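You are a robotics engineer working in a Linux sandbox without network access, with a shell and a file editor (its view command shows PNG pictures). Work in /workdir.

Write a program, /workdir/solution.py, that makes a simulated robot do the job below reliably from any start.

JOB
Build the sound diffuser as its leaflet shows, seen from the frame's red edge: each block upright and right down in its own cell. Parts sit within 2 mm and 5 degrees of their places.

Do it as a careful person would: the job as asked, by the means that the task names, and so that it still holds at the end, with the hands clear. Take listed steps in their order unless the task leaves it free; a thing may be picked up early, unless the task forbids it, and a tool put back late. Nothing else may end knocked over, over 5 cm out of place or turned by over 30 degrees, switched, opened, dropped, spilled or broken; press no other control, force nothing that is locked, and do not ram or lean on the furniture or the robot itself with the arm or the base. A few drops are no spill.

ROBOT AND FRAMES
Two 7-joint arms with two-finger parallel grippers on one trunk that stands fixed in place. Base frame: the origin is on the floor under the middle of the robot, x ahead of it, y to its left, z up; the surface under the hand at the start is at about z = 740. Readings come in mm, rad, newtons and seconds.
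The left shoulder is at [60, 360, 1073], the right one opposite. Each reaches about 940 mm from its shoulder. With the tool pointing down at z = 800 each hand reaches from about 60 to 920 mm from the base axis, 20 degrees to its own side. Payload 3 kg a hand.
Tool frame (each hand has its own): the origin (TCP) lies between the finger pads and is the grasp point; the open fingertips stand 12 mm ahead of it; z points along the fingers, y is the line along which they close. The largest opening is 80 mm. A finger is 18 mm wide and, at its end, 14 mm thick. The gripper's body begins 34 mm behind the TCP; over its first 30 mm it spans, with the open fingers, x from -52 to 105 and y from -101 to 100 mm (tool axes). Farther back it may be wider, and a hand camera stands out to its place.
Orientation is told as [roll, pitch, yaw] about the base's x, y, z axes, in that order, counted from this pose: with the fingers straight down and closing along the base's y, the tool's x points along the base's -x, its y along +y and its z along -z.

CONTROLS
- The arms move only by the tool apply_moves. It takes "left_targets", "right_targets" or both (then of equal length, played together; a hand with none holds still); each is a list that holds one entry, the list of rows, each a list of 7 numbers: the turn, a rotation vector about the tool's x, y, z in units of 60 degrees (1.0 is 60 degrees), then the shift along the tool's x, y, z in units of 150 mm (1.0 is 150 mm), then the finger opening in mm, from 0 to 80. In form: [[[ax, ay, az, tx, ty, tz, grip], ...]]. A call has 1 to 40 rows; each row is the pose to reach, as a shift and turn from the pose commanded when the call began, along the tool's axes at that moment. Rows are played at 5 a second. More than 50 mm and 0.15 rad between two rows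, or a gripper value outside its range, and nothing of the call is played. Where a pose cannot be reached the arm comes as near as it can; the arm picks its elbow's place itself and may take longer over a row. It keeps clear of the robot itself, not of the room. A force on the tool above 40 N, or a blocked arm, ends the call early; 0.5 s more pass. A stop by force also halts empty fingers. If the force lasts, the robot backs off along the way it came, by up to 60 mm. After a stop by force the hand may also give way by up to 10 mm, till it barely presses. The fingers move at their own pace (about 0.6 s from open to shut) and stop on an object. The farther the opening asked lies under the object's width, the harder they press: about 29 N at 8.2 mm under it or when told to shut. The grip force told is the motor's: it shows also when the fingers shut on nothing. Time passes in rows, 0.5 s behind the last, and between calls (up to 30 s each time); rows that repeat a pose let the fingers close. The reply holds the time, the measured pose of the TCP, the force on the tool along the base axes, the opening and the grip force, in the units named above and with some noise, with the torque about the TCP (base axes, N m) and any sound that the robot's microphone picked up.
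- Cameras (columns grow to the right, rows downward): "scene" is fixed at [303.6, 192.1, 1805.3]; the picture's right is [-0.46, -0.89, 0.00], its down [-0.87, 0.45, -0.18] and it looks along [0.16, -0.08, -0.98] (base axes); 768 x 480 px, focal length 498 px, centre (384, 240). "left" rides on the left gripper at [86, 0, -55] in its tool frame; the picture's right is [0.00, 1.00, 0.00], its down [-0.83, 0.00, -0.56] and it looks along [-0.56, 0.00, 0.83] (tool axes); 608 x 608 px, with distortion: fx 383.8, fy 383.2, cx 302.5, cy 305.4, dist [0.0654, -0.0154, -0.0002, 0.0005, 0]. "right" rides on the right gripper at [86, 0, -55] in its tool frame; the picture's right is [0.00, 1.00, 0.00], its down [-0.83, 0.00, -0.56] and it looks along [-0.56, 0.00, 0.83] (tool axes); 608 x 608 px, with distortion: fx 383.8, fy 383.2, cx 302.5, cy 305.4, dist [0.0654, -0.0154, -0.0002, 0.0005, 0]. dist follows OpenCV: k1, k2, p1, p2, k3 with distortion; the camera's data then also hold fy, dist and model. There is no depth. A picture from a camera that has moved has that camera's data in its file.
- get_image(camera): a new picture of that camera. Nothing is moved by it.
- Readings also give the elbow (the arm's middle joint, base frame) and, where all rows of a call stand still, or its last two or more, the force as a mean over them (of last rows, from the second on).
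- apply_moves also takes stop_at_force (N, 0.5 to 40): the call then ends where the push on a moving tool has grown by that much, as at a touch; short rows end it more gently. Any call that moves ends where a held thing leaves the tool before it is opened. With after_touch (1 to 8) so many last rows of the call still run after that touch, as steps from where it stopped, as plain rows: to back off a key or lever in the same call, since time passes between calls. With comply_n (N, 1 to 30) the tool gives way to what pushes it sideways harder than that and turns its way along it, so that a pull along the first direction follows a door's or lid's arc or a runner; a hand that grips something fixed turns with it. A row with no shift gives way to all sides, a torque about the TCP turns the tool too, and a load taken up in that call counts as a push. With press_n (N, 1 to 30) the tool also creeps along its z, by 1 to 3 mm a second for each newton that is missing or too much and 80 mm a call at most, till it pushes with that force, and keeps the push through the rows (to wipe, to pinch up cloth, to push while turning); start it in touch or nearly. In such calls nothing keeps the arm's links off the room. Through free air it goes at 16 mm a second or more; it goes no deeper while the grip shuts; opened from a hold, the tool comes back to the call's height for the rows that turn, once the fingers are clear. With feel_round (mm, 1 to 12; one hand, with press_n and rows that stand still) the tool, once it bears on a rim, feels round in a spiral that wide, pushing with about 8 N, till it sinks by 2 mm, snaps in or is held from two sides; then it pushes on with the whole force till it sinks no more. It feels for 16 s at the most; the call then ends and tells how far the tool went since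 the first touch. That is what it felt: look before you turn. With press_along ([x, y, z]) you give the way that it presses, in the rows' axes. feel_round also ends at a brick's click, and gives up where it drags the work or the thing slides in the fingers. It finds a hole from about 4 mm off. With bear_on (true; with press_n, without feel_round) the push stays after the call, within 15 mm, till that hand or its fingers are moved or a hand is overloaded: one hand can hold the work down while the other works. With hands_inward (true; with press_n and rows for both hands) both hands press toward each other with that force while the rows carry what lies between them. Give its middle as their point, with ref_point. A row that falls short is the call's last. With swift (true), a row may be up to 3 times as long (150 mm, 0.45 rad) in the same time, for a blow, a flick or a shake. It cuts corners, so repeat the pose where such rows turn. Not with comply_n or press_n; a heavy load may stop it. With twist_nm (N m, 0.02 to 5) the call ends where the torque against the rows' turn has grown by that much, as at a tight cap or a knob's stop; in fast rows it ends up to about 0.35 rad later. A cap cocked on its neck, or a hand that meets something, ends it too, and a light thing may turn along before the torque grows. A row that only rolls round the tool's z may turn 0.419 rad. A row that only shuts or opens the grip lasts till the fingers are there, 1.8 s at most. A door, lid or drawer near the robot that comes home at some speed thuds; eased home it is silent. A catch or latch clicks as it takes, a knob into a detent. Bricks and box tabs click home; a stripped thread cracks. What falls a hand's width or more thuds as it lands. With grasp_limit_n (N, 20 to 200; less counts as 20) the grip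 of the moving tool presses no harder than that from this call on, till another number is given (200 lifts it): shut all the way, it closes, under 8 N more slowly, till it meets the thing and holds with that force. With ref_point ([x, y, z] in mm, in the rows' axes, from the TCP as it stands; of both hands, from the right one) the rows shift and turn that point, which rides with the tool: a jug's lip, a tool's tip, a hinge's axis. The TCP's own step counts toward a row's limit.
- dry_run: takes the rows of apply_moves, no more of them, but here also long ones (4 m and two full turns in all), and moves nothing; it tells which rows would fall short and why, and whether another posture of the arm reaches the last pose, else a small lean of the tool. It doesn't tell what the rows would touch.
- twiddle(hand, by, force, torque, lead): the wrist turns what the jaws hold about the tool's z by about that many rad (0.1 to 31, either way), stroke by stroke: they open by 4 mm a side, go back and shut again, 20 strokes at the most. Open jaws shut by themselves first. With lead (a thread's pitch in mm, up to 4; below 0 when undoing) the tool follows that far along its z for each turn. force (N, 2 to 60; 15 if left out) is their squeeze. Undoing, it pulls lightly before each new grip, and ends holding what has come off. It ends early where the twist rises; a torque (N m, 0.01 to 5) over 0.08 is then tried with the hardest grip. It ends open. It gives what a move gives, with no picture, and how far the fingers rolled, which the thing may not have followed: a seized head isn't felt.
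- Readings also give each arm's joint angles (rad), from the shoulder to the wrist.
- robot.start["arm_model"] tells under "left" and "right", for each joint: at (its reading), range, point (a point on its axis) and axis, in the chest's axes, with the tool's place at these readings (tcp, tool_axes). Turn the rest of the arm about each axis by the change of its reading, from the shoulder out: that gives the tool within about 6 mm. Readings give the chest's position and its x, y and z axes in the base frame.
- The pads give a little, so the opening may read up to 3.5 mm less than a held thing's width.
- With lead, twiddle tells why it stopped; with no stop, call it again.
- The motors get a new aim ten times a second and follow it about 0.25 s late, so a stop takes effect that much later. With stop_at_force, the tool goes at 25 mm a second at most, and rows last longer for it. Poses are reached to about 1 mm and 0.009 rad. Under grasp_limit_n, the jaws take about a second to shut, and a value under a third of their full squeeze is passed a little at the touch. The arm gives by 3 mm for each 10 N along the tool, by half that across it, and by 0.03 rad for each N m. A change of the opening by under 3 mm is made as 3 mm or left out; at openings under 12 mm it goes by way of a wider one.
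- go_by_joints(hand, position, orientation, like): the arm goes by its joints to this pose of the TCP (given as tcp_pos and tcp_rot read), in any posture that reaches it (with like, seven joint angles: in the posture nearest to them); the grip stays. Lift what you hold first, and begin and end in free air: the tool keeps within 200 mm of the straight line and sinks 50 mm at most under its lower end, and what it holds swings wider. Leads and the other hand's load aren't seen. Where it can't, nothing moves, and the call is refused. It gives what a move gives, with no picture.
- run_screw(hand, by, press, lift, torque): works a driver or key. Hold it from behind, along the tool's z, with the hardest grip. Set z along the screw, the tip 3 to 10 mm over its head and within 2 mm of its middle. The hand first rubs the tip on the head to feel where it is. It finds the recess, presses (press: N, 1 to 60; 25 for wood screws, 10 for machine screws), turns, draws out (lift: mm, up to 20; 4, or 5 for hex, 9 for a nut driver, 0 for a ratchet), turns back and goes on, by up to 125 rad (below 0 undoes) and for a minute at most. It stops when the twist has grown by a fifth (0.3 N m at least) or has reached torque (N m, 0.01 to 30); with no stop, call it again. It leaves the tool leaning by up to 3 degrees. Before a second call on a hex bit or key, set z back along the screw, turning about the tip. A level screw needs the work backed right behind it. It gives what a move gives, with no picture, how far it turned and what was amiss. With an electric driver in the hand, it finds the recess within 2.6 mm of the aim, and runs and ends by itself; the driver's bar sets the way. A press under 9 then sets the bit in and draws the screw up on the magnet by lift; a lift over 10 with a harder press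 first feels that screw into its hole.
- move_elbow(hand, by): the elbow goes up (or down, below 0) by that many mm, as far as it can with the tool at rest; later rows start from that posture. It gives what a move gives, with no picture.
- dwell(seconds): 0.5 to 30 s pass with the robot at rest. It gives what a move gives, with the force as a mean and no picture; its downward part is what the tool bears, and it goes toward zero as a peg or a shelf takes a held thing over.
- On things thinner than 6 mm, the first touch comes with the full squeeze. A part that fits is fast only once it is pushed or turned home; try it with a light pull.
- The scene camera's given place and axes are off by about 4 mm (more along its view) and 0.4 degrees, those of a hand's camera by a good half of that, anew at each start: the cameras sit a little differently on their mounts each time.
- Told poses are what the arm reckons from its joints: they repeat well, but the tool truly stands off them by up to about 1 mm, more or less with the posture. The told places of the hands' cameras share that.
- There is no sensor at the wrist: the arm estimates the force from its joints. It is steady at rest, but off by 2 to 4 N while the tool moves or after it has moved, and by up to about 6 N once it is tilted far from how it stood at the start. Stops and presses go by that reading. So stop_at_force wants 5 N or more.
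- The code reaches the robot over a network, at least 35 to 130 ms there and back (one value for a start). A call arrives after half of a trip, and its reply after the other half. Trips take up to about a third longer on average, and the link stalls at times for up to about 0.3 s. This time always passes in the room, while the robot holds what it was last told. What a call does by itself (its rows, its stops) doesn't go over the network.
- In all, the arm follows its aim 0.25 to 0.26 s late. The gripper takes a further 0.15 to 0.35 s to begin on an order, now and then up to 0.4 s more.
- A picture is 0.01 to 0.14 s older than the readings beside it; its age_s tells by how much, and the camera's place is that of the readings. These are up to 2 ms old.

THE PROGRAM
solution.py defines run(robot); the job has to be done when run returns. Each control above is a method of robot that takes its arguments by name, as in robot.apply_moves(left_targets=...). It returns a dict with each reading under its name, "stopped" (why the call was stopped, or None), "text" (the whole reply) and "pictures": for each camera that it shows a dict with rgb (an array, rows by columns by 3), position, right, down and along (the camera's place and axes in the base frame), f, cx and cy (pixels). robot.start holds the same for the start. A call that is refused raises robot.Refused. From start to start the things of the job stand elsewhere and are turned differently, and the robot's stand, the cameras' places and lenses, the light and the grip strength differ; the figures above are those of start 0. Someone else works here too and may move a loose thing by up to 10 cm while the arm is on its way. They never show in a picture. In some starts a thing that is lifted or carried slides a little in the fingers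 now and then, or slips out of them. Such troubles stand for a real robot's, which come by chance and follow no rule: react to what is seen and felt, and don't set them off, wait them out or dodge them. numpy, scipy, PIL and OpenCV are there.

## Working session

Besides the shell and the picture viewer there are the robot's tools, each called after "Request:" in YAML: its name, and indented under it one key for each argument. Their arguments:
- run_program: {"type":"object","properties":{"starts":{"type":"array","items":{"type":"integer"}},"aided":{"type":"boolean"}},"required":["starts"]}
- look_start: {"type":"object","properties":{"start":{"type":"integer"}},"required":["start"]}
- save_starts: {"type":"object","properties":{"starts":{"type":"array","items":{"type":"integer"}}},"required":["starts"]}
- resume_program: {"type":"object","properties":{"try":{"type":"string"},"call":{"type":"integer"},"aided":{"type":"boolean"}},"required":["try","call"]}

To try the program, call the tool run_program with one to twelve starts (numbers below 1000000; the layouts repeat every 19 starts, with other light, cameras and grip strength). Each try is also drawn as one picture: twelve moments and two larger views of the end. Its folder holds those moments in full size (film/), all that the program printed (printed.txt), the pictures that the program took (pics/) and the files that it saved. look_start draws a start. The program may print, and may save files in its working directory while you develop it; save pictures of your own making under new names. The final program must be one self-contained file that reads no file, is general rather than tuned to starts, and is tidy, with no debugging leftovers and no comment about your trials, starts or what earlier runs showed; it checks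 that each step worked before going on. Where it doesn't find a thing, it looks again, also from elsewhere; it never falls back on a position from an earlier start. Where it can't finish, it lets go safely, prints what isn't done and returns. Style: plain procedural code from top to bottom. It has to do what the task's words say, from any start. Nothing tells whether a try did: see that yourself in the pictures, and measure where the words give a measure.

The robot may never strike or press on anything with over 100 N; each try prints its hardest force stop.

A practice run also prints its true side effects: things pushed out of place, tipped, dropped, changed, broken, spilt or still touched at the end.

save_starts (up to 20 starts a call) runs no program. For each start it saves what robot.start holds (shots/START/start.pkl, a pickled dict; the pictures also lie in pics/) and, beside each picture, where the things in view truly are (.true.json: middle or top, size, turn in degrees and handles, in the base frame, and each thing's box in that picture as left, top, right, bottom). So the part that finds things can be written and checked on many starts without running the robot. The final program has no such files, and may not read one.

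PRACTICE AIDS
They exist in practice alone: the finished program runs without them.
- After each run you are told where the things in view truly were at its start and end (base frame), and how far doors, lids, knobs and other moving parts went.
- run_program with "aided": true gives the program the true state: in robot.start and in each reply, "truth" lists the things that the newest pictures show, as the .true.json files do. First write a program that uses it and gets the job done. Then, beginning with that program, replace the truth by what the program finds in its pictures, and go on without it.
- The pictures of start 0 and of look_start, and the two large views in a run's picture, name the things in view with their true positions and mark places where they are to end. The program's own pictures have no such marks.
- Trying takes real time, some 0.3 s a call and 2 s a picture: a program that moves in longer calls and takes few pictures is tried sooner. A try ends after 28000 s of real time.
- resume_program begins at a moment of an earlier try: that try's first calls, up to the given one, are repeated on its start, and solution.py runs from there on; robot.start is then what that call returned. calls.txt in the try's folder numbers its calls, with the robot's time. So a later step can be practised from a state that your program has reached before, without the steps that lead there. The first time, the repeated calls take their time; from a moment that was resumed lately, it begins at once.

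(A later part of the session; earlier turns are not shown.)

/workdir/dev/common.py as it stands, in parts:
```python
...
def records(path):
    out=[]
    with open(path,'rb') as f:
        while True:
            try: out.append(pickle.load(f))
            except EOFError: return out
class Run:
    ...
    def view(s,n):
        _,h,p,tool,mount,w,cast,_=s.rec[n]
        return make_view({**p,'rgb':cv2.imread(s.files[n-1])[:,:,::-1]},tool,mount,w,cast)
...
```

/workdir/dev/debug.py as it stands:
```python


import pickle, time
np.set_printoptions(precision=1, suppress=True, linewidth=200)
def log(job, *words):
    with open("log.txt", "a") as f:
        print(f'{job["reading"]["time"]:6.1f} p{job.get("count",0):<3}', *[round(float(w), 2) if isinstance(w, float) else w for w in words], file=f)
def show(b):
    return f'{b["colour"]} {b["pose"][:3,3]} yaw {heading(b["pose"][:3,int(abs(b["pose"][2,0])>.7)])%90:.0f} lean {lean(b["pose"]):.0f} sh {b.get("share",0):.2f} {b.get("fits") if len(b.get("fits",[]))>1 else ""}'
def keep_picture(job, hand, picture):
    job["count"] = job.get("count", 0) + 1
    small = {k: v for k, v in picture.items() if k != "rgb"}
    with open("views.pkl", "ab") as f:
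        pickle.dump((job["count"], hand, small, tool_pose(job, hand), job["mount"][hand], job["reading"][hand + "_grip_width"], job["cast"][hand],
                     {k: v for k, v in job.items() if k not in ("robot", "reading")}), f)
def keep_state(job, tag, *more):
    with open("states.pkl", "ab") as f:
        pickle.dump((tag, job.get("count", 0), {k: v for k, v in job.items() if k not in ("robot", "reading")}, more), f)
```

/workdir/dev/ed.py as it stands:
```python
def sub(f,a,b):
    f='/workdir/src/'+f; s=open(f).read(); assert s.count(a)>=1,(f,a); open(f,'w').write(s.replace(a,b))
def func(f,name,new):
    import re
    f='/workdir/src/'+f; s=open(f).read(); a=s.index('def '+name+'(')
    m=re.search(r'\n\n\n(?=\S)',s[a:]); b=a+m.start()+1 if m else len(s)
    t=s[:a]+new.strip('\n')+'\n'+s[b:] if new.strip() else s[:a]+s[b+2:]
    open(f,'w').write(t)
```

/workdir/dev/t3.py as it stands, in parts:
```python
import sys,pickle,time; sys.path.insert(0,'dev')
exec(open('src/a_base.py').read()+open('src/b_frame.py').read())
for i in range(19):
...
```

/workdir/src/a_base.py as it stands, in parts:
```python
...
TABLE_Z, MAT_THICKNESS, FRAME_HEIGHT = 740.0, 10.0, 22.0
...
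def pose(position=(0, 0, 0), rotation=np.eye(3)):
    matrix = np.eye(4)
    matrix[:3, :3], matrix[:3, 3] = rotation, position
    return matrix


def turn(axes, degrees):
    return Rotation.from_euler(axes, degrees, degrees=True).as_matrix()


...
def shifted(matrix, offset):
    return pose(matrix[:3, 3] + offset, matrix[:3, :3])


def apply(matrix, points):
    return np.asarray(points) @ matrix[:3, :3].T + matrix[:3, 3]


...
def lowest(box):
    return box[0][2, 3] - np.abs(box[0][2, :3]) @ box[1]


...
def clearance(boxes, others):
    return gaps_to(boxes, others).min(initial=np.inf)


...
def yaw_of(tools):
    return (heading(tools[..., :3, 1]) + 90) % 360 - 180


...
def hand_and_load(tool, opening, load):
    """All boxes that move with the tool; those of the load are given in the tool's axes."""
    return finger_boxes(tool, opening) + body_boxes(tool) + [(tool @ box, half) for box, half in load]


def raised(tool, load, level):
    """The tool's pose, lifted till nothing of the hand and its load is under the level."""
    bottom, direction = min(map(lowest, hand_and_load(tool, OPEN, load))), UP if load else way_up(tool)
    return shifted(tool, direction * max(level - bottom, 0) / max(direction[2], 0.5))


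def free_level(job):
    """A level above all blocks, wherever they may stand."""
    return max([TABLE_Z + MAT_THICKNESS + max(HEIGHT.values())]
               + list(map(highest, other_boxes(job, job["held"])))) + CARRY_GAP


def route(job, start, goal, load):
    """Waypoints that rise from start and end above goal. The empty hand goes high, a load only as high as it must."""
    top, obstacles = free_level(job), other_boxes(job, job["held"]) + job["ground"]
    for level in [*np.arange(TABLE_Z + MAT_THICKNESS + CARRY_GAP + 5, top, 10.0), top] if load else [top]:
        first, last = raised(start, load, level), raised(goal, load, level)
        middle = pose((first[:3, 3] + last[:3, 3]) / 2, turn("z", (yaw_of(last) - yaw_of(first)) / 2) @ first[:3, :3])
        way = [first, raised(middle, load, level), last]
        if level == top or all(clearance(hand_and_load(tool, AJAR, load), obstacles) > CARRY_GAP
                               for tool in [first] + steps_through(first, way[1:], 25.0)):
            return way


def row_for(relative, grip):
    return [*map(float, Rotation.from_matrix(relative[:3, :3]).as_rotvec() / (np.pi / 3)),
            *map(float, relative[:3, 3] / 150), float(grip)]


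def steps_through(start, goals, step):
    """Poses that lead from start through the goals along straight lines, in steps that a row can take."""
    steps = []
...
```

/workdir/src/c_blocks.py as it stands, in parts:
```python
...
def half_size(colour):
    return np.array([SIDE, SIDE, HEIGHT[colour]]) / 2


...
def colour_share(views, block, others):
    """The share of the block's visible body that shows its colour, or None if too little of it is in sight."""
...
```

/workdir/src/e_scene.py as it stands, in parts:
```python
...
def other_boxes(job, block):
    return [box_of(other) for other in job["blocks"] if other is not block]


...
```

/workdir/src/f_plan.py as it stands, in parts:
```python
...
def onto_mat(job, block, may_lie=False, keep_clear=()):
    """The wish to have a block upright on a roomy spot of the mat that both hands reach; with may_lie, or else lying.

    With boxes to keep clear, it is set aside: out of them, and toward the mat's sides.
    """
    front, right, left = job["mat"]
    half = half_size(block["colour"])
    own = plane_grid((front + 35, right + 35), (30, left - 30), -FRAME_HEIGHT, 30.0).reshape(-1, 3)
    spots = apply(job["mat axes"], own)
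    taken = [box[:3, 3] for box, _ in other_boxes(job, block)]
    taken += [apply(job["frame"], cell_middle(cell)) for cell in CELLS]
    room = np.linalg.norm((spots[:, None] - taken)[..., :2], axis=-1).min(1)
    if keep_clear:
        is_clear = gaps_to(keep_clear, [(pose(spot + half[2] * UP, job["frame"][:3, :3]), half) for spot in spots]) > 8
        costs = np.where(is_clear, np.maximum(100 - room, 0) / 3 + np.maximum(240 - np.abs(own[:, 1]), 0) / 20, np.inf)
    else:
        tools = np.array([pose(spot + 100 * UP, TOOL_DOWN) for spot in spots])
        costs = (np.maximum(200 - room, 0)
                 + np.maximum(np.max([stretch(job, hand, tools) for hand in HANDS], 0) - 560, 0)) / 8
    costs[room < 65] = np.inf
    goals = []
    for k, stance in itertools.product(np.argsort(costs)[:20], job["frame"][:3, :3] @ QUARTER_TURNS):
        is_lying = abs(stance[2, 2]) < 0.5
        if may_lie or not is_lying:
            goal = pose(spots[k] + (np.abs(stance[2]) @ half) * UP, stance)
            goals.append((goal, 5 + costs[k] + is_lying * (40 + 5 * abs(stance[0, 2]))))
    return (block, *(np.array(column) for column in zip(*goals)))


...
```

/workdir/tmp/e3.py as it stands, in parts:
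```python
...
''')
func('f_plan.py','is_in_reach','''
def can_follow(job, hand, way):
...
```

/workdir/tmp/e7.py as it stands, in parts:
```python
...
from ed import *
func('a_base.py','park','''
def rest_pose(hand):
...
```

View /workdir/tmp/a.png

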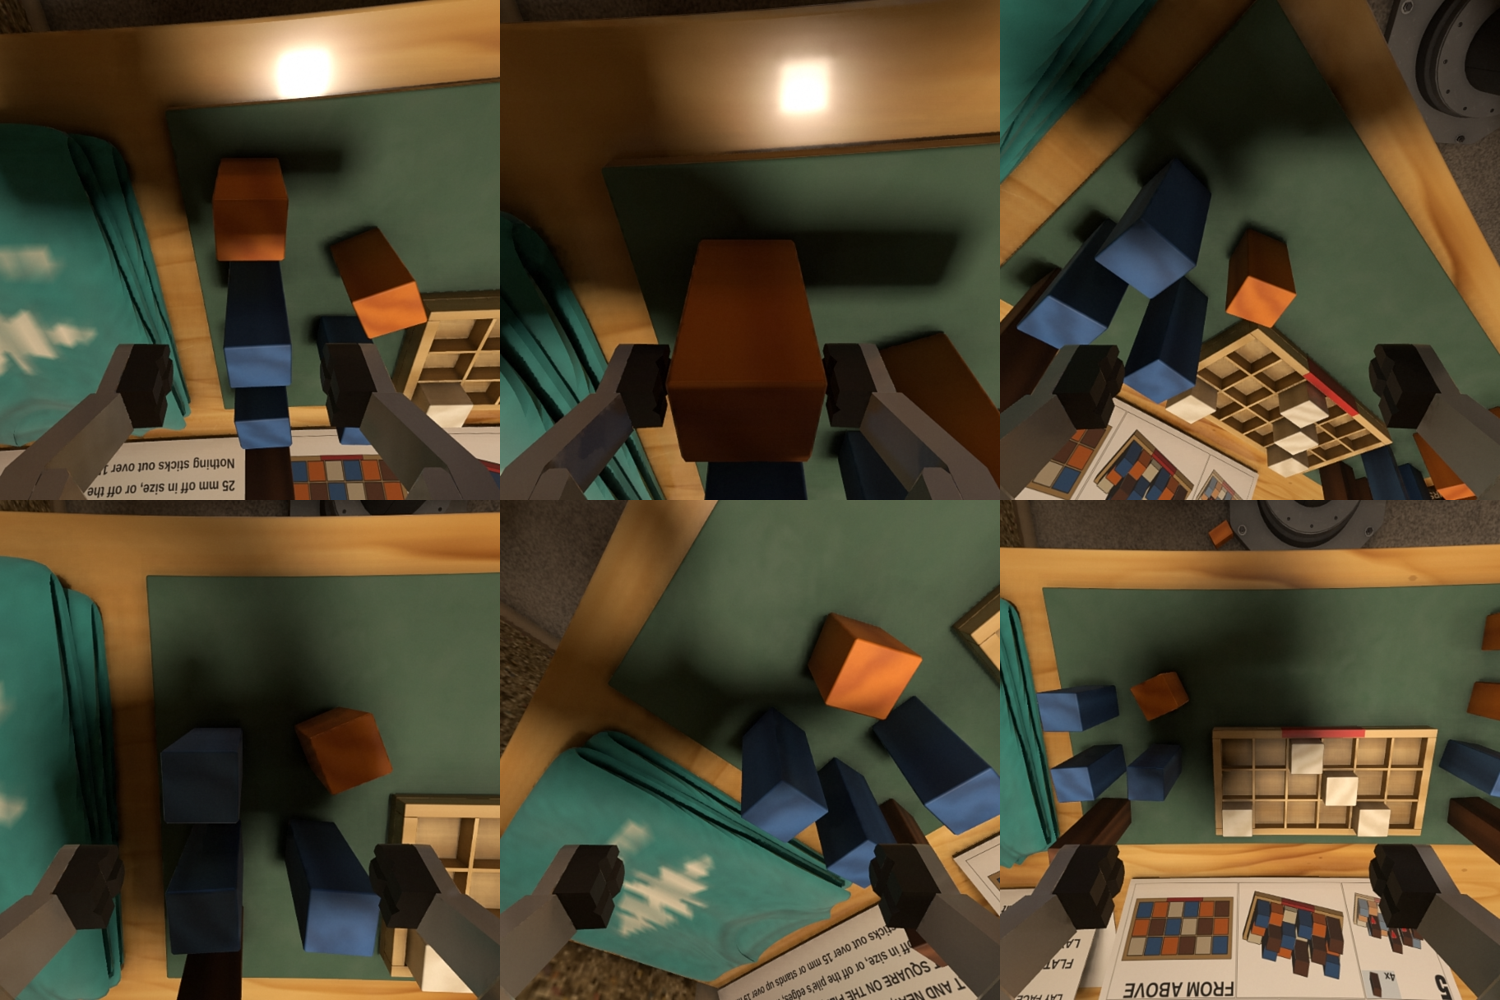

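```bash
cd /workdir && for f in runs/0{2,3}*/log.txt; do grep -q "left the tool" $f && { echo "== $f"; grep -A14 -B4 "left the tool" $f | grep "TRANSFER\|left the tool\|found" | cut -c1-190 | sed 's/stopped in row \([0-9]*\) ([a-z]* hand): the held thing left the tool; the commanded.\{0,2\}/SLIP row \1 /' | sed 's/yaw [0-9-]* lean/lean/; s/grasp.*to/to/' ; }; done | head -150 | cut -c1-130
```

```text
== runs/022_start12/log.txt
 165.3 p40  TRANSFER right white [459.5 195.9 768.7] lean 0 sh 0.83  to (2, 4) 0
 178.6 p42  move ended right SLIP row 11 -189.   161.3   -1.1] 13.7
 209.5 p52    found white [495.2 165.1 768.7] lean 0 sh 0.89  False
 213.5 p52  TRANSFER right white [ 485.7 -278.4  768.7] lean 0 sh 0.81  to (2, 4) 0
== runs/022_start17/log.txt
  76.7 p21  TRANSFER right white [ 456.9 -167.5  767.8] lean 0 sh 0.86  to (0, 2) 0
  88.9 p23  move ended right SLIP row 5 [-148.2  -59.8    0.1] 30.37
 124.4 p33    found white [ 456.7 -168.7  767.8] lean 0 sh 0.90  False
 124.4 p33  TRANSFER left white [ 456.7 -168.7  767.8] lean 0 sh 0.90  to (0, 2) 0
 957.3 p183 TRANSFER right blue [ 629.5 -259.2  795.8] lean 0 sh 0.91  to (0, 0) 0
 967.8 p185 move ended right SLIP row 7 [  3.8 -49.6   0.6] 1.23
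 995.9 p194   found blue [ 629.8 -260.   795.8] lean 0 sh 0.91  False
1003.0 p194 TRANSFER right blue [ 629.8 -260.   795.8] lean 0 sh 0.91  to (0, 0) 0
1030.1 p199 TRANSFER left blue [469.3 177.1 795.8] lean 0 sh 0.92  to (0, 3) 0
1139.5 p221 TRANSFER right brown [498.9  56.  809.8] lean 0 sh 0.99  to (1, 4) 0
1147.0 p223 move ended right SLIP row 4 [-167.5   71.7  -57.8] 0.33
1173.0 p232   found brown [499.7  56.6 809.8] lean 0 sh 0.97  False
1173.0 p232 TRANSFER left brown [710.4 192.5 809.8] lean 0 sh 0.94  to (0, 5) 0
== runs/025_start12/log.txt
1177.9 p239 TRANSFER left brown [710.5 117.8 810.6] lean 0 sh 0.93  to (1, 4) 0
1186.1 p241 move ended left SLIP row 8  [ 44.5 133.6  -6.1] 3.78
1211.5 p250   found brown [709.9 118.6 810.6] lean 0 sh 0.98  False
1218.0 p250 TRANSFER left brown [709.9 118.6 810.6] lean 0 sh 0.98  to (1, 4) 0
== runs/025_start4/log.txt
 743.6 p131 move ended right SLIP row 8 [ -72.5 -135.   -16.9] 3.54
== runs/025_start5/log.txt
 123.8 p33  TRANSFER left white [ 470.  -141.5  768.2] lean 0 sh 0.86  to (1, 3) 0
 135.2 p35  move ended left SLIP row 7  [-46.2   8.3   0.2] 3.97
 177.9 p45    found white [ 455.6 -153.   769.2] lean 90 sh 0.89  True
 177.9 p45  TRANSFER right white [ 455.6 -153.   769.2] lean 90 sh 0.89  to (array([ 400.9, -102.6,  769.2]), 90) 90
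 205.9 p51  TRANSFER right white [ 409.9 -238.9  768.2] lean 0 sh 0.88  to (0, 2) 0
 217.2 p53  move ended right SLIP row 5 [-93.5 -31.1   0.4] 31.28
 257.9 p63    found white [ 409.8 -238.6  768.2] lean 0 sh 0.91  False
 257.9 p63  TRANSFER right white [ 409.8 -238.6  768.2] lean 0 sh 0.91  to (0, 2) 0
 426.5 p101 move ended right SLIP row 12 -27.8  28.9   1.2] 44.35
 784.1 p175 TRANSFER right orange [ 498.3 -286.9  804.2] lean 0 sh 0.94  to (0, 1) 0
 793.9 p177 move ended right SLIP row 4 [-24.8 -43.9  -8. ] 5.27
 818.4 p186   found orange [ 498.2 -284.   804.2] lean 0 sh 0.95  False
 827.7 p186 TRANSFER right orange [ 498.2 -284.   804.2] lean 0 sh 0.95  to (0, 1) 0
 849.5 p191 TRANSFER right blue [ 460.4 -451.2  796.2] lean 0 sh 0.93  to (2, 1) 0
1105.1 p244 TRANSFER right brown [ 610.3 -378.   810.2] lean 0 sh 0.94  to (2, 3) 0
1113.4 p246 move ended right SLIP row 4 [   2.3 -218.4  -62.6] 0.25
1140.7 p255   found brown [ 611.3 -377.5  810.2] lean 0 sh 0.94  False
1140.7 p255 TRANSFER left brown [610.3  91.9 810.2] lean 0 sh 0.93  to (0, 5) 0
== runs/027_start4/log.txt
 558.3 p115 TRANSFER right blue [ 462.6 -452.7  796.4] lean 0 sh 0.93  to (0, 0) 0
 568.4 p117 move ended right SLIP row 5 [ -61.6 -166.9  -36.2] 0.47
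 593.9 p126   found blue [ 462.6 -453.7  796.4] lean 0 sh 0.88  False
 603.6 p126 TRANSFER right blue [ 462.6 -453.7  796.4] lean 0 sh 0.88  to (0, 0) 0
 643.7 p137   found blue [ 515.7 -363.1  793.5] lean 49 sh 0.94  True
1073.4 p202 TRANSFER right blue [400.3 106.5 796.4] lean 0 sh 0.90  to (2, 5) 0
1084.5 p204 move ended right SLIP row 6 [-208.1  180.8  -37.2] 1.05
1112.1 p213   found blue [396.6 151.  792.3] lean 52 sh 0.98  True
1112.1 p213 TRANSFER left blue [396.6 151.  792.3] lean 52 sh 0.98  to (array([370.9,  16.6, 796.4]), 0) 0
1166.5 p218 TRANSFER right blue [373.   17.6 796.4] lean 0 sh 0.89  to (1, 2) 0
1177.8 p220 move ended right SLIP row 5 [-195.8  219.1  -46.8] 0.67
1205.2 p229   found blue [371.9  81.3 769.4] lean 90 sh 0.87  True
1205.2 p229 TRANSFER left blue [371.9  81.3 769.4] lean 90 sh 0.87  to (array([370.9,  16.6, 796.4]), 0) 0
1233.9 p231 move ended left SLIP row 4  [  6.7  44.8 -28.7] 113.39
1265.2 p240   found blue [371.9  80.7 769.4] lean 90 sh 0.85  True
1280.8 p240 TRANSFER left blue [371.9  80.7 769.4] lean 90 sh 0.85  to (array([370.9,  16.6, 796.4]), 0) 0
1295.8 p242 move ended left SLIP row 5  [  7.   40.9 -26.3] 109.75
1326.0 p251   found blue [371.1  77.6 769.4] lean 90 sh 0.86  True
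1341.1 p251 TRANSFER left blue [371.1  77.6 769.4] lean 90 sh 0.86  to (array([370.9,  16.6, 796.4]), 0) 0
== runs/027_start6/log.txt
3314.3 p595 move ended right SLIP row 9 [-31.6 -78.1  -0. ] 52.43
3341.0 p604   found orange [490.7 -77.2 804.6] lean 0 sh 0.88  False
== runs/031_start23/log.txt
 134.9 p31  TRANSFER right white [360.3 135.7 768. ] lean 0 sh 0.92  to (2, 4) 0
 148.5 p33  move ended right SLIP row 5 [-244.   252.2  -32.8] 103.56
 207.2 p43    found white [357.8 151.7 770.4] lean 90 sh 0.84  True
 207.2 p43  TRANSFER right white [357.8 151.7 770.4] lean 90 sh 0.84  to (array([ 370.5, -163. ,  769. ]), 90) 0
== runs/031_start24/log.txt
 278.0 p60  TRANSFER right orange [460.1  18.2 782.2] lean 0 sh 0.92  to (0, 4) 0
 289.7 p62  move ended right SLIP row 6 [-62.7 134.3  -7.4] 3.8
 317.9 p71    found orange [399.8  22.8 769.2] lean 90 sh 0.98  True
 317.9 p71  TRANSFER left orange [399.8  22.8 769.2] lean 90 sh 0.98  to (array([370.4,  47.1, 782.2]), 0) -90
 571.4 p107 TRANSFER right blue [ 535.6 -451.6  796.2] lean 0 sh 0.91  to (0, 0) 0
 580.9 p109 move ended right SLIP row 4 [  12.6 -165.5  -46.8] 3.4
 608.1 p118   found blue [ 535.5 -450.5  796.2] lean 0 sh 0.89  False
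 616.5 p118 TRANSFER right blue [ 535.5 -450.5  796.2] lean 0 sh 0.89  to (0, 0) 0
== runs/031_start26/log.txt
 121.0 p30  move ended right SLIP row 4 [-137.   -94.1  -16.1] 3.21
 156.5 p40    found white [ 383.2 -247.5  768.7] lean 0 sh 0.88  False
 156.5 p40  TRANSFER right white [ 383.2 -247.5  768.7] lean 0 sh 0.88  to (0, 2) 0
 508.1 p110 TRANSFER right brown [ 610.7 -328.4  810.7] lean 0 sh 0.97  to (2, 3) 0
 516.5 p112 move ended right SLIP row 5 [   1.8 -218.8  -39.5] 0.57
 541.0 p121   found brown [ 609.4 -324.   810.7] lean 0 sh 0.95  False
 541.0 p121 TRANSFER left brown [611.1 141.6 810.7] lean 0 sh 0.97  to (0, 5) 0
== runs/031_start27/log.txt
 507.2 p99  TRANSFER right blue [ 587.3 -328.   796.4] lean 0 sh 0.91  to (1, 2) 0
 516.2 p101 move ended right SLIP row 6 [ -29.8 -175.9  -52.1] 3.36
 542.7 p110   found blue [ 613.5 -349.4  801.1] lean 37 sh 0.95  True
 560.7 p110 TRANSFER right blue [ 613.5 -349.4  801.1] lean 37 sh 0.95  to (array([420.9, 127.2, 796.4]), 0) 0
 714.7 p136 TRANSFER left brown [661.4  68.9 810.4] lean 0 sh 0.88  to (1, 4) 0
 722.8 p138 move ended left SLIP row 5  [ 45.7 134.6 -74.3] 3.28
 747.9 p147   found brown [662.3  67.1 810.4] lean 0 sh 0.94  False
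 756.5 p147 TRANSFER left brown [662.3  67.1 810.4] lean 0 sh 0.94  to (1, 4) 0
== runs/032_start28/log.txt
  88.3 p21  TRANSFER right white [421.4 161.2 761.9] lean 23 sh 0.91  to (array([ 470.5, -142.7,  768.5]), 0) 0
 102.8 p23  move ended right SLIP row 7 [-47.  278.8   6.6] 22.79
 274.2 p51  TRANSFER right white [488.5 -72.  768.5] lean 0 sh 0.84  to (1, 3) 0
== runs/032_start29/log.txt
 137.3 p31  TRANSFER right white [310.2 282.4 767.6] lean 0 sh 0.93  to (2, 4) 0
 152.6 p33  move ended right SLIP row 5 [-248.   247.5  -27.9] 122.92
 202.1 p43    found white [308.7 295.5 769.5] lean 39 sh 0.92  True
 202.1 p43  TRANSFER left white [308.7 295.5 769.5] lean 39 sh 0.92  to (array([320.6, -72.5, 767.6]), 0) 0
== runs/032_start30/log.txt
 530.3 p99  TRANSFER right brown [ 711.3 -327.8  810. ] lean 0 sh 0.93  to (2, 3) 0
 541.7 p101 move ended right SLIP row 10    2.5 -176.6   -0.2] 0.53
 571.0 p110   found brown [ 781.4 -395.7  765.6] lean 84 sh 0.91  True
 587.9 p110 TRANSFER right brown [ 710.7 -402.9  810. ] lean 0 sh 0.90  to (array([ 471.2, -413.1,  810. ]), 0) 0
 608.4 p115 TRANSFER right brown [ 781.4 -395.7  765.6] lean 84 sh 0.91  to (array([470.8, 126.9, 810. ]), 0) 0
 670.2 p125 TRANSFER right brown [ 471.6 -412.8  810. ] lean 0 sh 0.99  to (1, 1) 0
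 680.8 p127 move ended right SLIP row 9 [-177.4 -200.8    0.3] 0.86
 710.6 p136   found brown [ 472.4 -412.5  810. ] lean 0 sh 0.94  False
 719.9 p136 TRANSFER right brown [ 472.4 -412.5  810. ] lean 0 sh 0.94  to (1, 1) 0
== runs/032_start31/log.txt
 588.1 p113 TRANSFER right brown [ 710.1 -352.1  810. ] lean 0 sh 0.82  to (1, 1) 0
 597.7 p115 move ended right SLIP row 4 [  44.1 -208.3  -67.3] 2.92
 623.9 p124   found brown [ 709.8 -353.8  810. ] lean 0 sh 0.86  False
 633.9 p124 TRANSFER right brown [ 709.8 -353.8  810. ] lean 0 sh 0.86  to (1, 1) 0
== runs/032_start32/log.txt
 630.9 p126 TRANSFER left brown [660.2 141.3 809.9] lean 0 sh 0.98  to (0, 5) 0
 641.7 p128 move ended left SLIP row 17 [15.  30.6 -1. ] 0.76
 672.2 p137   found brown [601.7  31.7 809.8] lean 0 sh 0.94  False
 672.2 p137 TRANSFER right brown [601.7  31.7 809.8] lean 0 sh 0.94  to (0, 5) 0
== runs/032_start37/log.txt
 425.0 p81  TRANSFER right blue [ 485.5 -301.8  796.2] lean 0 sh 0.97  to (2, 1) 0
 434.9 p83  move ended right SLIP row 6 [ -72.7 -208.3  -52.3] 3.25
 462.6 p92    found blue [ 421.3 -307.   769.2] lean 90 sh 0.90  True
 478.2 p92  TRANSFER right blue [ 421.3 -307.   769.2] lean 90 sh 0.90  to (array([320.7, 166.9, 769.2]), 90) 90
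 498.9 p95  move ended right SLIP row 7 [-0.2  0.6  3. ] 0.21
 535.5 p104   found blue [319.6 167.8 769.2] lean 90 sh 0.85  True
== runs/034_start41/log.txt
  78.1 p21  TRANSFER right white [435.9  35.2 768.8] lean 0 sh 0.84  to (1, 3) 0
  91.5 p23  move ended right SLIP row 10 -97.9  51.4   0.2] 49.37
 121.8 p33    found white [467.2  21.4 769.8] lean 90 sh 0.70  False
 121.8 p33  TRANSFER left white [467.2  21.4 769.8] lean 90 sh 0.70  to (array([420.8, -32.2, 769.8]), 90) 0
 485.0 p96  TRANSFER right blue [ 510.7 -351.1  796.8] lean 0 sh 0.92  to (2, 1) 0
 495.5 p98  move ended right SLIP row 4 [-147.6 -208.6  -41.3] 0.63
 522.5 p107   found blue [ 509.1 -350.5  796.8] lean 0 sh 0.92  False
 530.0 p107 TRANSFER right blue [ 509.1 -350.5  796.8] lean 0 sh 0.92  to (2, 1) 0
 637.9 p127 TRANSFER left blue [585.4 192.3 796.8] lean 0 sh 0.90  to (2, 5) 0
 647.6 p129 move ended left SLIP row 4  [-74.  166.8 -77.3] 3.44
 671.8 p138   found blue [582.5 190.1 796.8] lean 0 sh 0.91  False
 679.9 p138 TRANSFER left blue [582.5 190.1 796.8] lean 0 sh 0.91  to (2, 5) 0
```

```bash
cd /workdir && cat dev/common.py; cat dev/exp5* | head -70; ls dev
```

```text
import sys,pickle,time,glob,json,os
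import numpy as np
src=''.join(open(f).read() for f in sorted(glob.glob('/workdir/src/*.py')))+open('/workdir/dev/debug.py').read()
exec(compile(src,'all','exec'))
np.set_printoptions(precision=2,suppress=True,linewidth=170)
def log(job,*w): print(*w)
def keep_state(*a): pass
def truth(start):
    T={}
    for t in json.load(open(f'/workdir/shots/{start%19}/pics/000_scene.true.json'))['things']:
        T[tuple(t['centre'])]=t
    return [(t['name'].split()[0],pose(t['centre'],turn('z',t['yaw'])),t['tilt']) for t in T.values()]
def old(start,tags=('survey',)):
    D=pickle.load(open(glob.glob(f'/workdir/runs/00[56]_start{start}/pics.pkl')[0],'rb'))
    cast={h:colour_cast([make_view(p,tool,D[h][1],80,[0,0,0]) for tag,hh,p,tool,_ in D['pics'] if tag=='cal' and hh==h],D[h][0]) for h in HANDS}
    return D,[make_view(p,D['right'][0]@np.linalg.inv(D[h][0])@tool,D[h][1],80,cast[h]) for tag,h,p,tool,_ in D['pics'] if tag in tags]
def records(path):
    out=[]
    with open(path,'rb') as f:
        while True:
            try: out.append(pickle.load(f))
            except EOFError: return out
class Run:
    def __init__(s,name):
        s.dir=glob.glob(f'/workdir/runs/{name}')[0]; s.rec={r[0]:r for r in records(s.dir+'/views.pkl')}
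        s.files=[f for f in sorted(glob.glob(s.dir+'/pics/*.png'),key=lambda f:int(os.path.basename(f).split('_')[0])) if not os.path.basename(f).startswith('000') and 'scene' not in f]
        s.states=records(s.dir+'/states.pkl') if os.path.exists(s.dir+'/states.pkl') else []
    def view(s,n):
        _,h,p,tool,mount,w,cast,_=s.rec[n]
        return make_view({**p,'rgb':cv2.imread(s.files[n-1])[:,:,::-1]},tool,mount,w,cast)
    def job(s,n): return s.rec[n][7]
def draw(v,blocks,gamma=.7):
    im=(255*(np.clip(v['rgb'],0,255)/255)**gamma).astype(np.uint8)[:,:,::-1].copy()
    for b in blocks:
        o,_,_=box_edges(*box_of(b),v['camera'][:3,3],2)
        for u in project(v,apply(b['pose'],o)): cv2.circle(im,tuple(np.round(u).astype(int).tolist()),0,(0,255,255),-1)
    return im

_travel, _survey = travel, survey
def travel(job, hand, goal, load):
    rng = job.setdefault("rng", np.random.default_rng(int(abs(job["shoulder"]["left"][0] * 1e4 + job["cast"]["left"][0] * 1e6)) % 100000))
    if load and distance(job["aim"][hand], goal) > 120 and not job["held"]["moves"] and not has_fallen(job, job["held"]) and job.get("drops", 0) < 7 and rng.random() < 0.35:
        job["drops"] = job.get("drops", 0) + 1
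        make_room_for(job, hand)
        steps = steps_through(job["aim"][hand], route(job, job["aim"][hand], goal, load), 20.0)
        k = max(len(steps) - 2 - int(rng.integers(0, 8)), 4) if rng.random() < 0.8 else int(rng.integers(4, max(len(steps), 5)))
        part = steps[:k + 1]
        if len(part) <= 40:
            rows = [row_for(np.linalg.inv(job["aim"][hand]) @ g, SHUT if n < len(part) - 3 else 46) for n, g in enumerate(part)]
            job["reading"] = job["robot"].apply_moves(**{hand + "_targets": [rows]})
            job["aim"][hand], job["grip"][hand] = tool_pose(job, hand), 46
            log(job, "DROP", job["held"]["colour"], apply(np.linalg.inv(job["frame"]), job["aim"][hand][:3, 3]))
            return False
    return _travel(job, hand, goal, load)
_update = update_blocks
def update_blocks(job, views):
    _update(job, views)
    truth = job["robot"].get_image(camera="scene").get("truth") or []
    truth = truth["things"] if isinstance(truth, dict) else truth
    keep_state(job, "truth", truth)
    for t in truth:
        if "block" in t["name"] and min([np.linalg.norm(b["pose"][:3, 3] - t["centre"]) for b in job["blocks"]] + [99]) > 4:
            log(job, "  UNKNOWN", t["name"], t["centre"], t.get("tilt"))
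build.sh
collect.py
common.py
debug.py
drops.py
dry.py
e.py
ed.py
endpics.py
exp1.py
exp2.py
exp3.py
exp4.py
exp5.py
exp6.py
lib.py
reg.sh
s.sh
sum.py
t1.py
t10.py
t11.py
t12.py
t13.py
t14.py
t15.py
t16.py
t17.py
t18.py
t19.py
t2.py
t20.py
t21.py
t22.py
t23.py
t24.py
t25.py
t26.py
t27.py
t28.py
t29.py
t2b.py
t3.py
t30.py
t31.py
t32.py
t33.py
t34.py
t35.py
t36.py
t4.py
t4b.py
t5.py
t6.py
t7.py
t8.py
t9.py
tt.sh
tt2.sh
wrap.py
```

```bash
cd /workdir && cat > dev/t37.py <<'EOF'
from common import *
out=[]
for d in sorted(glob.glob('/workdir/runs/03[124]_*')):
    if not os.path.exists(d+'/views.pkl'): continue
    recs=records(d+'/views.pkl')
    for i,(a,b) in enumerate(zip(recs,recs[1:])):
        if a[7]['held'] is None and b[7]['held'] is not None:
            job=b[7]; blk=job['held']; start=a[3]; hold=np.linalg.inv(start)@blk['pose']
            j=i+1
            while j+1<len(recs) and recs[j+1][7]['held'] is not None: j+=1
            goal=recs[j][3]
            out.append((os.path.basename(d),job,start,shifted(goal,-10*UP),[(hold,half_size(blk['colour']))]))
pickle.dump(out,open('/workdir/tmp/transfers.pkl','wb'))
import collections
T=collections.defaultdict(list)
for name,job,start,goal,load in out:
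    way=route(job,start,goal,load)
    h=lowest((way[0]@load[0][0],load[0][1]))-750
    x=apply(np.linalg.inv(job['mat axes']),job['held']['pose'][:3,3])[0]-job['mat'][0]
    T[job['held']['colour'],int(np.digitize(x,[25,90,160]))].append(h)
for k in sorted(T): print(k,len(T[k]),np.percentile(T[k],[0,25,50,75,100]).round())
print([j['mat'] for _,j,*_ in out[::60]])
EOF
cd dev && python3 t37.py
```

```text
('blue', 1) 4 [ 47.  84. 112. 127. 127.]
('blue', 2) 19 [ 87. 117. 117. 127. 142.]
('blue', 3) 71 [ 97.  97. 127. 142. 143.]
('brown', 1) 12 [ 27.  27. 127. 151. 152.]
('brown', 3) 72 [ 67. 127. 142. 151. 152.]
('orange', 0) 2 [117. 117. 117. 117. 117.]
('orange', 1) 39 [ 27.  87.  97. 117. 117.]
('orange', 2) 52 [ 77. 117. 117. 117. 117.]
('white', 0) 9 [ 47.  67.  87. 117. 117.]
('white', 1) 74 [ 27.  60.  82. 117. 117.]
[(np.float64(-230.0), np.float64(-318.0), np.float64(318.0)), (np.float64(-230.0), np.float64(-318.0), np.float64(318.0)), (np.float64(-230.0), np.float64(-318.0), np.float64(318.0)), (np.float64(-230.0), np.float64(-318.0), np.float64(318.0)), (np.float64(-230.0), np.float64(-318.0), np.float64(318.0)), (np.float64(-230.0), np.float64(-318.0), np.float64(318.0))]
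```

```bash
cd /workdir && cat > dev/t38.py <<'EOF'
from common import *
import collections
out=pickle.load(open('/workdir/tmp/transfers.pkl','rb'))
def hop(job,start,goal,load,opening=AJAR):
    top, obstacles = free_level(job), other_boxes(job, job["held"]) + job["ground"]
    for level in [*np.arange(TABLE_Z + MAT_THICKNESS + CARRY_GAP + 5, top, 10.0), top] if load else [top]:
        first, last = raised(start, load, level), raised(goal, load, level)
        middle = pose((first[:3, 3] + last[:3, 3]) / 2, turn("z", (yaw_of(last) - yaw_of(first)) / 2) @ first[:3, :3])
        way = [first, raised(middle, load, level), last]
        if level == top or all(clearance(hand_and_load(tool, opening, load), obstacles) > CARRY_GAP
                               for tool in [first] + steps_through(first, way[1:], 25.0)):
            return way
def risk(job,start,way,load):
    r=0
    for t in steps_through(start,way,20.):
        b=(t@load[0][0],load[0][1]); h=max(lowest(b)-750,0); d=apply(np.linalg.inv(job['mat axes']),b[0][:3,3])[0]-job['mat'][0]+55
        r+=np.exp(-d/(10+.4*h))
    return r
def detour(job,start,goal,load,opening,xs,ys):
    best=[hop(job,start,goal,load)]
    own=apply(np.linalg.inv(job['mat axes']),start[:3,3])
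    for x,y in itertools.product(xs,ys):
        via=pose(apply(job['mat axes'],[x,y,own[2]]),start[:3,:3])
        a=hop(job,start,via,load,opening)
        if a[0][2,3]<best[0][0][2,3]-5: best.append(a+hop(job,a[-1],goal,load))
    return min(best,key=lambda w:risk(job,start,w,load)+.002*len(steps_through(start,w,20.)))
sel=[o for o in out if apply(np.linalg.inv(o[1]['mat axes']),o[1]['held']['pose'][:3,3])[0]-o[1]['mat'][0]<90]
print(len(sel),'direct',np.mean([risk(j,s,route(j,s,g,l),l) for _,j,s,g,l in sel]), 'others',np.mean([risk(j,s,route(j,s,g,l),l) for _,j,s,g,l in out[::3] if not any(j is o[1] for o in sel)]))
for opening,xs,ys in ((48,[-120],[-90,0,90]),(12,[-120],[-90,0,90]),(12,[-120,-150],[-120,-60,0,60,120])):
    t=time.time(); W=[detour(j,s,g,l,opening,xs,ys) for _,j,s,g,l in sel]
    print(opening,xs,ys,np.mean([risk(j,s,w,l) for (_,j,s,g,l),w in zip(sel,W)]),np.mean([len(w)>3 for w in W]),np.percentile([lowest((w[0]@l[0][0],l[0][1]))-750 for (_,j,s,g,l),w in zip(sel,W)],[25,50,75,90]),(time.time()-t)/len(sel))
EOF
cd dev && OMP_NUM_THREADS=1 python3 t38.py
```

```text
140 direct 0.8410317737642521 others 0.26463075666919555
48 [-120] [-90, 0, 90] 0.4892025326005145 0.7928571428571428 [27. 47. 87. 87.] 0.078805068561009
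12 [-120] [-90, 0, 90] 0.47559441208270997 0.8 [27. 47. 87. 87.] 0.07943679434912546
12 [-120, -150] [-120, -60, 0, 60, 120] 0.4140444150496517 0.8714285714285714 [27. 27. 57. 87.] 0.2255573834691729
```

```bash
cd /workdir && python3 - <<'EOF'
import glob,re
for f in sorted(glob.glob('runs/0[123]*/log.txt')):
    L=open(f).read().splitlines()
    if any('DROP' in l for l in L): continue
    seen=False; last=None; why=None; nt=0
    for l in L:
        if 'TRANSFER' in l: seen=True; last=l; why=None; nt+=1
        if 'left the tool' in l: why='slip'
        if seen and 'found' in l and why is None:
            print(f[5:-8], nt, re.sub(r'\s+',' ',last[13:70]),'|',re.sub(r'\s+',' ',l[13:80]))
EOF
```

```text
014_start2 2 RANSFER right white [324.2 80.4 768.1] yaw 86 lean 0 sh  |  found white [324.3 80. 768.1] yaw 85 lean 0 sh 0.72 [0.79, 0.65,
014_start2 3 RANSFER right white [324.3 80. 768.1] yaw 85 lean 0 sh  |  found white [324.1 79.9 768.1] yaw 86 lean 0 sh 0.67 [0.81, 0.58,
014_start2 4 RANSFER right white [324.1 79.9 768.1] yaw 86 lean 0 sh  |  found white [226.7 192.4 764.6] yaw 89 lean 15 sh 0.65 [0.65, 0.57
014_start2 4 RANSFER right white [324.1 79.9 768.1] yaw 86 lean 0 sh  |  found white [324.3 80.3 768.1] yaw 86 lean 0 sh 0.66 [0.87, 0.59,
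014_start2 5 RANSFER right white [324.3 80.3 768.1] yaw 86 lean 0 sh  |  found white [226.7 278.2 764.3] yaw 0 lean 89 sh 0.63 [0.63, 0.52,
014_start2 5 RANSFER right white [324.3 80.3 768.1] yaw 86 lean 0 sh  |  found white [227.5 293.7 759.6] yaw 89 lean 5 sh 0.60 [0.6, 0.54, 
014_start2 5 RANSFER right white [324.3 80.3 768.1] yaw 86 lean 0 sh  |  found white [324.1 80.1 768.1] yaw 86 lean 0 sh 0.60 [0.88, 0.58,
014_start6 2 RANSFER left white [ 317. -237.5 769. ] yaw 83 lean 0 s |  found white [ 358. -185.4 769. ] yaw 77 lean 0 sh 0.79 [0.79, 0.
016_start11 1 RANSFER right white [ 509.1 -189.7 768.9] yaw 2 lean 0 s |  found white [ 562.4 -268.3 768.9] yaw 90 lean 0 sh 0.81 [0.81, 0.
016_start7 13 RANSFER right orange [ 375.9 -112.6 782.2] yaw 89 lean 0 |  found orange [ 375.9 -112.1 782.2] yaw 89 lean 0 sh 0.75 False
016_start7 14 RANSFER right orange [ 375.9 -112.1 782.2] yaw 89 lean 0 |  found orange [ 376.1 -112. 782.2] yaw 89 lean 0 sh 0.69 False
016_start7 15 RANSFER right orange [ 376.1 -112. 782.2] yaw 89 lean 0 |  found orange [ 376. -112.5 782.2] yaw 89 lean 0 sh 0.64 True
016_start7 16 RANSFER right orange [ 376. -112.2 782.2] yaw 90 lean 0 |  found orange [ 376.3 -120.8 836.6] yaw 89 lean 18 sh 0.60 True
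016_start7 16 RANSFER right orange [ 376. -112.2 782.2] yaw 90 lean 0 |  found orange [ 376. -112.1 782.2] yaw 89 lean 0 sh 0.58 True
016_start7 17 RANSFER right orange [ 376. -112.1 782.2] yaw 90 lean 0 |  found orange [ 378.5 -115.6 813.3] yaw 1 lean 18 sh 0.58 True
018_start7 1 RANSFER right white [386.1 -14.2 768.3] yaw 90 lean 0 sh  |  found white [466.4 -37.2 768.3] yaw 3 lean 0 sh 0.82 False
018_start7 5 RANSFER right blue [532.4 51.1 796.3] yaw 83 lean 0 sh 0 |  found blue [532.6 51.1 796.3] yaw 82 lean 0 sh 0.88 False
030_start6 2 RANSFER left brown [517.3 -1.8 769.6] yaw 77 lean 90 sh  |  found brown [517.2 -2.8 767.3] yaw 78 lean 90 sh 0.87 True
030_start6 3 RANSFER left brown [517.2 -2.8 767.3] yaw 78 lean 90 sh  |  found brown [517. -3.5 769.6] yaw 78 lean 90 sh 0.87 True
030_start6 4 RANSFER left brown [517. -3.5 769.6] yaw 78 lean 90 sh  |  found brown [516.5 -5.5 769.6] yaw 79 lean 90 sh 0.81 True
031_start23 4 RANSFER right white [357.8 151.7 770.4] yaw 0 lean 90 sh  |  found white [ 374. -193.5 768. ] yaw 90 lean 0 sh 0.78 False
031_start23 6 RANSFER right white [ 385.1 -378.1 768. ] yaw 89 lean 0  |  found white [ 382.9 -297.4 768. ] yaw 5 lean 0 sh 0.78 False
031_start24 9 RANSFER left orange [399.8 22.8 769.2] yaw 0 lean 90 sh  |  found orange [394. 100. 769.2] yaw 68 lean 90 sh 0.83 True
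031_start25 7 RANSFER right orange [335.6 18.2 782.6] yaw 4 lean 0 sh  |  found orange [350.3 -33.3 781.4] yaw 12 lean 0 sh 0.96 False
031_start27 6 RANSFER right orange [421.1 158. 782.4] yaw 89 lean 0 sh |  found orange [413.2 130.8 782.4] yaw 0 lean 0 sh 0.78 False
032_start32 11 RANSFER right orange [510.7 141.3 781.9] yaw 90 lean 0 sh |  found orange [452.7 125.8 781.9] yaw 85 lean 0 sh 0.84 False
032_start34 1 RANSFER left white [ 407.5 -197.1 768.9] yaw 16 lean 0 s |  found white [ 465.7 -218.5 768.9] yaw 21 lean 0 sh 0.80 False
032_start38 2 RANSFER left white [ 364.6 -119.9 768.1] yaw 4 lean 0 sh |  found white [ 393.6 -171.3 768.1] yaw 8 lean 0 sh 0.85 False
```

```bash
cd /workdir/dev && cat > t39.py <<'EOF'
from common import *
for name,old_,new in (('031_start25',(335.6,18.2),(350.3,-33.3)),('031_start27',(421.1,158),(413.2,130.8)),('032_start32',(510.7,141.3),(452.7,125.8)),('031_start23',(385.1,-378.1),(382.9,-297.4)),('032_start38',(364.6,-119.9),(393.6,-171.3))):
    R=Run(name); bs=[]
    for p in (old_,new):
        bs.append(next(dict(b) for n in sorted(R.rec) for b in R.job(n)['blocks'] if np.linalg.norm(b['pose'][:2,3]-p)<2))
    last=max(n for n in R.rec if any(np.linalg.norm(b['pose'][:2,3]-old_)<2 for b in R.job(n)['blocks']))
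    s=[]
    for n in range(max(last-30,15),last+1):
        v=R.view(n); sh=[colour_share([v],b,[]) for b in bs]
        if None not in sh: s.append(f'{n}:{sh[0]:.1f}/{sh[1]:.1f}')
    print(name,'last',last,*s)
EOF
OMP_NUM_THREADS=1 python3 t39.py
```

```text
031_start25 last 54 33:1.0/0.3 40:1.0/0.2 42:1.0/0.3 48:1.0/0.0 49:1.0/0.8 53:1.0/0.0 54:0.5/1.0
031_start27 last 47 18:0.0/0.0 27:0.4/0.4 32:0.0/0.0 33:0.0/0.0 39:0.3/0.1 40:1.0/0.5 41:1.0/0.3 47:1.0/0.3
032_start32 last 74 52:0.9/0.1 58:1.0/0.0 59:1.0/0.1 68:0.2/0.0 69:0.0/0.0 73:1.0/0.0 74:0.3/0.9
031_start23 last 75 61:1.0/0.0 62:1.0/0.0 63:0.9/0.0 74:1.0/0.0 75:0.0/0.8
032_start38 last 48 18:0.9/0.0 20:1.0/0.0 23:1.0/0.0 24:1.0/0.0 26:1.0/0.0 29:1.0/0.0 30:1.0/0.2 34:1.0/0.0 35:0.9/0.0 40:1.0/0.0 41:0.9/0.0 48:0.9/0.0
```

```bash
cd /workdir && cp -r src tmp/src_034 && cat > tmp/e.py <<'EOF'
import sys
sys.path.insert(0,'dev')
from ed import *
s=open('src/a_base.py').read()
sub('a_base.py','def route(job, start, goal, load):','def hop(job, start, goal, load):')
sub('a_base.py','''def row_for(relative, grip):''','''def route(job, start, goal, load):
    """Waypoints from start to above goal. A load near the table's edge is drawn in low before it is lifted high."""
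    def from_edge(tool):
        return apply(np.linalg.inv(job["mat axes"]), tool[:3, 3])[0] - job["mat"][0]

    def exposure(way):
        steps = steps_through(start, way, 20.0)
        heights = np.array([lowest((tool @ load[0][0], load[0][1])) - TABLE_Z for tool in steps])
        return (np.exp(-(np.array(list(map(from_edge, steps))) + 55) / (6 + 0.4 * heights)) + 0.002).sum()

    direct = hop(job, start, goal, load)
    if not load or from_edge(start) > 90:
        return direct
    spots = apply(job["mat axes"], [(x, y, 0) for x in (-150, -120) for y in range(-120, 121, 60)])
    inward = [hop(job, start, pose([*spot[:2], start[2, 3]], start[:3, :3]), load) for spot in spots]
    return min([direct] + [way + hop(job, way[-1], goal, load) for way in inward], key=exposure)


def row_for(relative, grip):''')
sub('f_plan.py','(front + 35, right + 35)','(front + 50, right + 35)')
EOF
python3 tmp/e.py && cat dev/tt2.sh && cat > dev/t40.py <<'EOF'
from common import *
out=pickle.load(open('/workdir/tmp/transfers.pkl','rb'))
def risk(job,start,way,load):
    r=0
    for t in steps_through(start,way,20.):
        b=(t@load[0][0],load[0][1]); h=max(lowest(b)-750,0); d=apply(np.linalg.inv(job['mat axes']),b[0][:3,3])[0]-job['mat'][0]+55
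        r+=np.exp(-d/(10+.4*h))
    return r
sel=[o for o in out if apply(np.linalg.inv(o[1]['mat axes']),o[1]['held']['pose'][:3,3])[0]-o[1]['mat'][0]<90]
t=time.time(); W=[route(j,s,g,l) for _,j,s,g,l in sel]; print((time.time()-t)/len(sel))
print(np.mean([risk(j,s,w,l) for (_,j,s,g,l),w in zip(sel,W)]),np.mean([len(w)>3 for w in W]),np.percentile([lowest((w[0]@l[0][0],l[0][1]))-750 for (_,j,s,g,l),w in zip(sel,W)],[25,50,75,90]))
print('steps',np.percentile([len(steps_through(s,w,20.)) for (_,j,s,g,l),w in zip(sel,W)],[25,50,75,100]),np.percentile([len(steps_through(s,hop(j,s,g,l),20.)) for (_,j,s,g,l) in sel],[25,50,75,100]))
for (n,j,s,g,l),w in list(zip(sel,W))[::9]:
    print(n,j['held']['colour'],*[np.round(apply(np.linalg.inv(j['mat axes']),t[:3,3])).astype(int) for t in [s]+w[:1]+w[2:4]+w[5:]])
EOF
cd dev && OMP_NUM_THREADS=1 python3 t40.py
```

```text
#!/bin/bash
cd /workdir/dev; export OMP_NUM_THREADS=1 OPENBLAS_NUM_THREADS=1
timeout 1700 python3 t22.py 1 > ../tmp/p1.txt 2>&1 & timeout 1700 python3 t22.py 2 > ../tmp/p2.txt 2>&1; wait
cat ../tmp/p1.txt ../tmp/p2.txt | sed 's/array//; s/np.float64//; s/  */ /g' | cut -c1-160
0.27258662496294295
0.3955346682989712 0.95 [27. 37. 67. 87.]
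steps [21.75 26.   30.   42.  ] [17.   21.   22.25 30.  ]
031_start20 white [-187   80    7] [-187   80   33] [-150   60   33] [-150   60   53] [ 0 21 54]
031_start21 white [-168 -175   13] [-168 -175   99] [-120 -120   99] [-120 -120   99] [  41 -106   60]
031_start22 brown [-195  286   87] [-195  286  113] [-120  -60  113] [-120  -60  113] [-196 -223  113]
031_start24 white [-174   58    7] [-174   58   34] [-120    0   34] [-120    0   54] [ 0 21 54]
031_start25 white [-199  -57    7] [-199  -57   34] [-120    0   34] [-120    0   74] [-44 -22  74]
031_start26 white [-180 -199   12] [-180 -199   99] [-120 -120   99] [-120 -120   99] [-196  -42   39]
031_start27 orange [-181  198   31] [-181  198   58] [-120  -60   58] [-120  -60  108] [-42 -64 108]
032_start29 white [-195  -42    8] [-195  -42   35] [-120    0   35] [-120    0   85] [41 64 86]
032_start30 orange [-209 -275   31] [-209 -275   58] [-120    0   58] [-120    0   98] [   1 -106   98]
032_start31 brown [-195  287   87] [-195  287  114] [-120  -60  114] [-120  -60  114] [-195 -223  114]
032_start32 orange [-162  256   31] [-162  256   58] [-120  120   58] [-120  120  128] [  0 106 129]
032_start34 white [-181  114    7] [-181  114   43] [-120   60   43] [-120   60   83] [-1 21 83]
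032_start35 white [-179  273   12] [-179  273   98] [-120  120   98] [-120  120   98] [42 64 89]
032_start36 orange [-189 -281   40] [-189 -281   67] [-120 -120   67] [-120 -120  137] [  -1 -106  137]
032_start37 blue [-196  185    4] [-196  185   51] [-197 -187   84]
034_start41 orange [-179  197   31] [-179  197   57] [-194  287   58]
```

```bash
cd /workdir && cat > tmp/e.py <<'EOF'
import sys
sys.path.insert(0,'dev')
from ed import *
func('a_base.py','route','''
def route(job, start, goal, load):
    """Waypoints from start to above goal. A load near the table's edge is drawn in low before it is lifted high."""
    def inset(tool):
        return apply(np.linalg.inv(job["mat axes"]), tool[:3, 3])[0] - job["mat"][0]

    def exposure(way):
        return sum((tool[2, 3] - start[2, 3] + 10) * np.exp(-inset(tool) / 40) + 0.3
                   for tool in steps_through(start, way, 20.0))

    direct = hop(job, start, goal, load)
    if not load or inset(start) > 90:
        return direct
    spots = apply(job["mat axes"], [(x, y, 0) for x in (-150, -120) for y in range(-120, 121, 60)])
    inward = [hop(job, start, pose([*spot[:2], start[2, 3]], start[:3, :3]), load) for spot in spots]
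    return min([direct] + [way + hop(job, way[-1], goal, load) for way in inward], key=exposure)
''')
EOF
python3 tmp/e.py; cd dev && OMP_NUM_THREADS=1 python3 t40.py | head -8
```

```text
0.2723019702093942
0.43173604968365265 0.8214285714285714 [27. 37. 87. 88.]
steps [20. 25. 28. 40.] [17.   21.   22.25 30.  ]
031_start20 white [-187   80    7] [-187   80   33] [-150   60   33] [-150   60   53] [ 0 21 54]
031_start21 white [-168 -175   13] [-168 -175   99] [-120 -120   99] [-120 -120   99] [  41 -106   60]
031_start22 brown [-195  286   87] [-195  286  113] [-120  -60  113] [-120  -60  113] [-196 -223  113]
031_start24 white [-174   58    7] [-174   58   34] [-120    0   34] [-120    0   54] [ 0 21 54]
031_start25 white [-199  -57    7] [-199  -57   34] [-120  -60   34] [-120  -60   74] [-44 -22  74]
```

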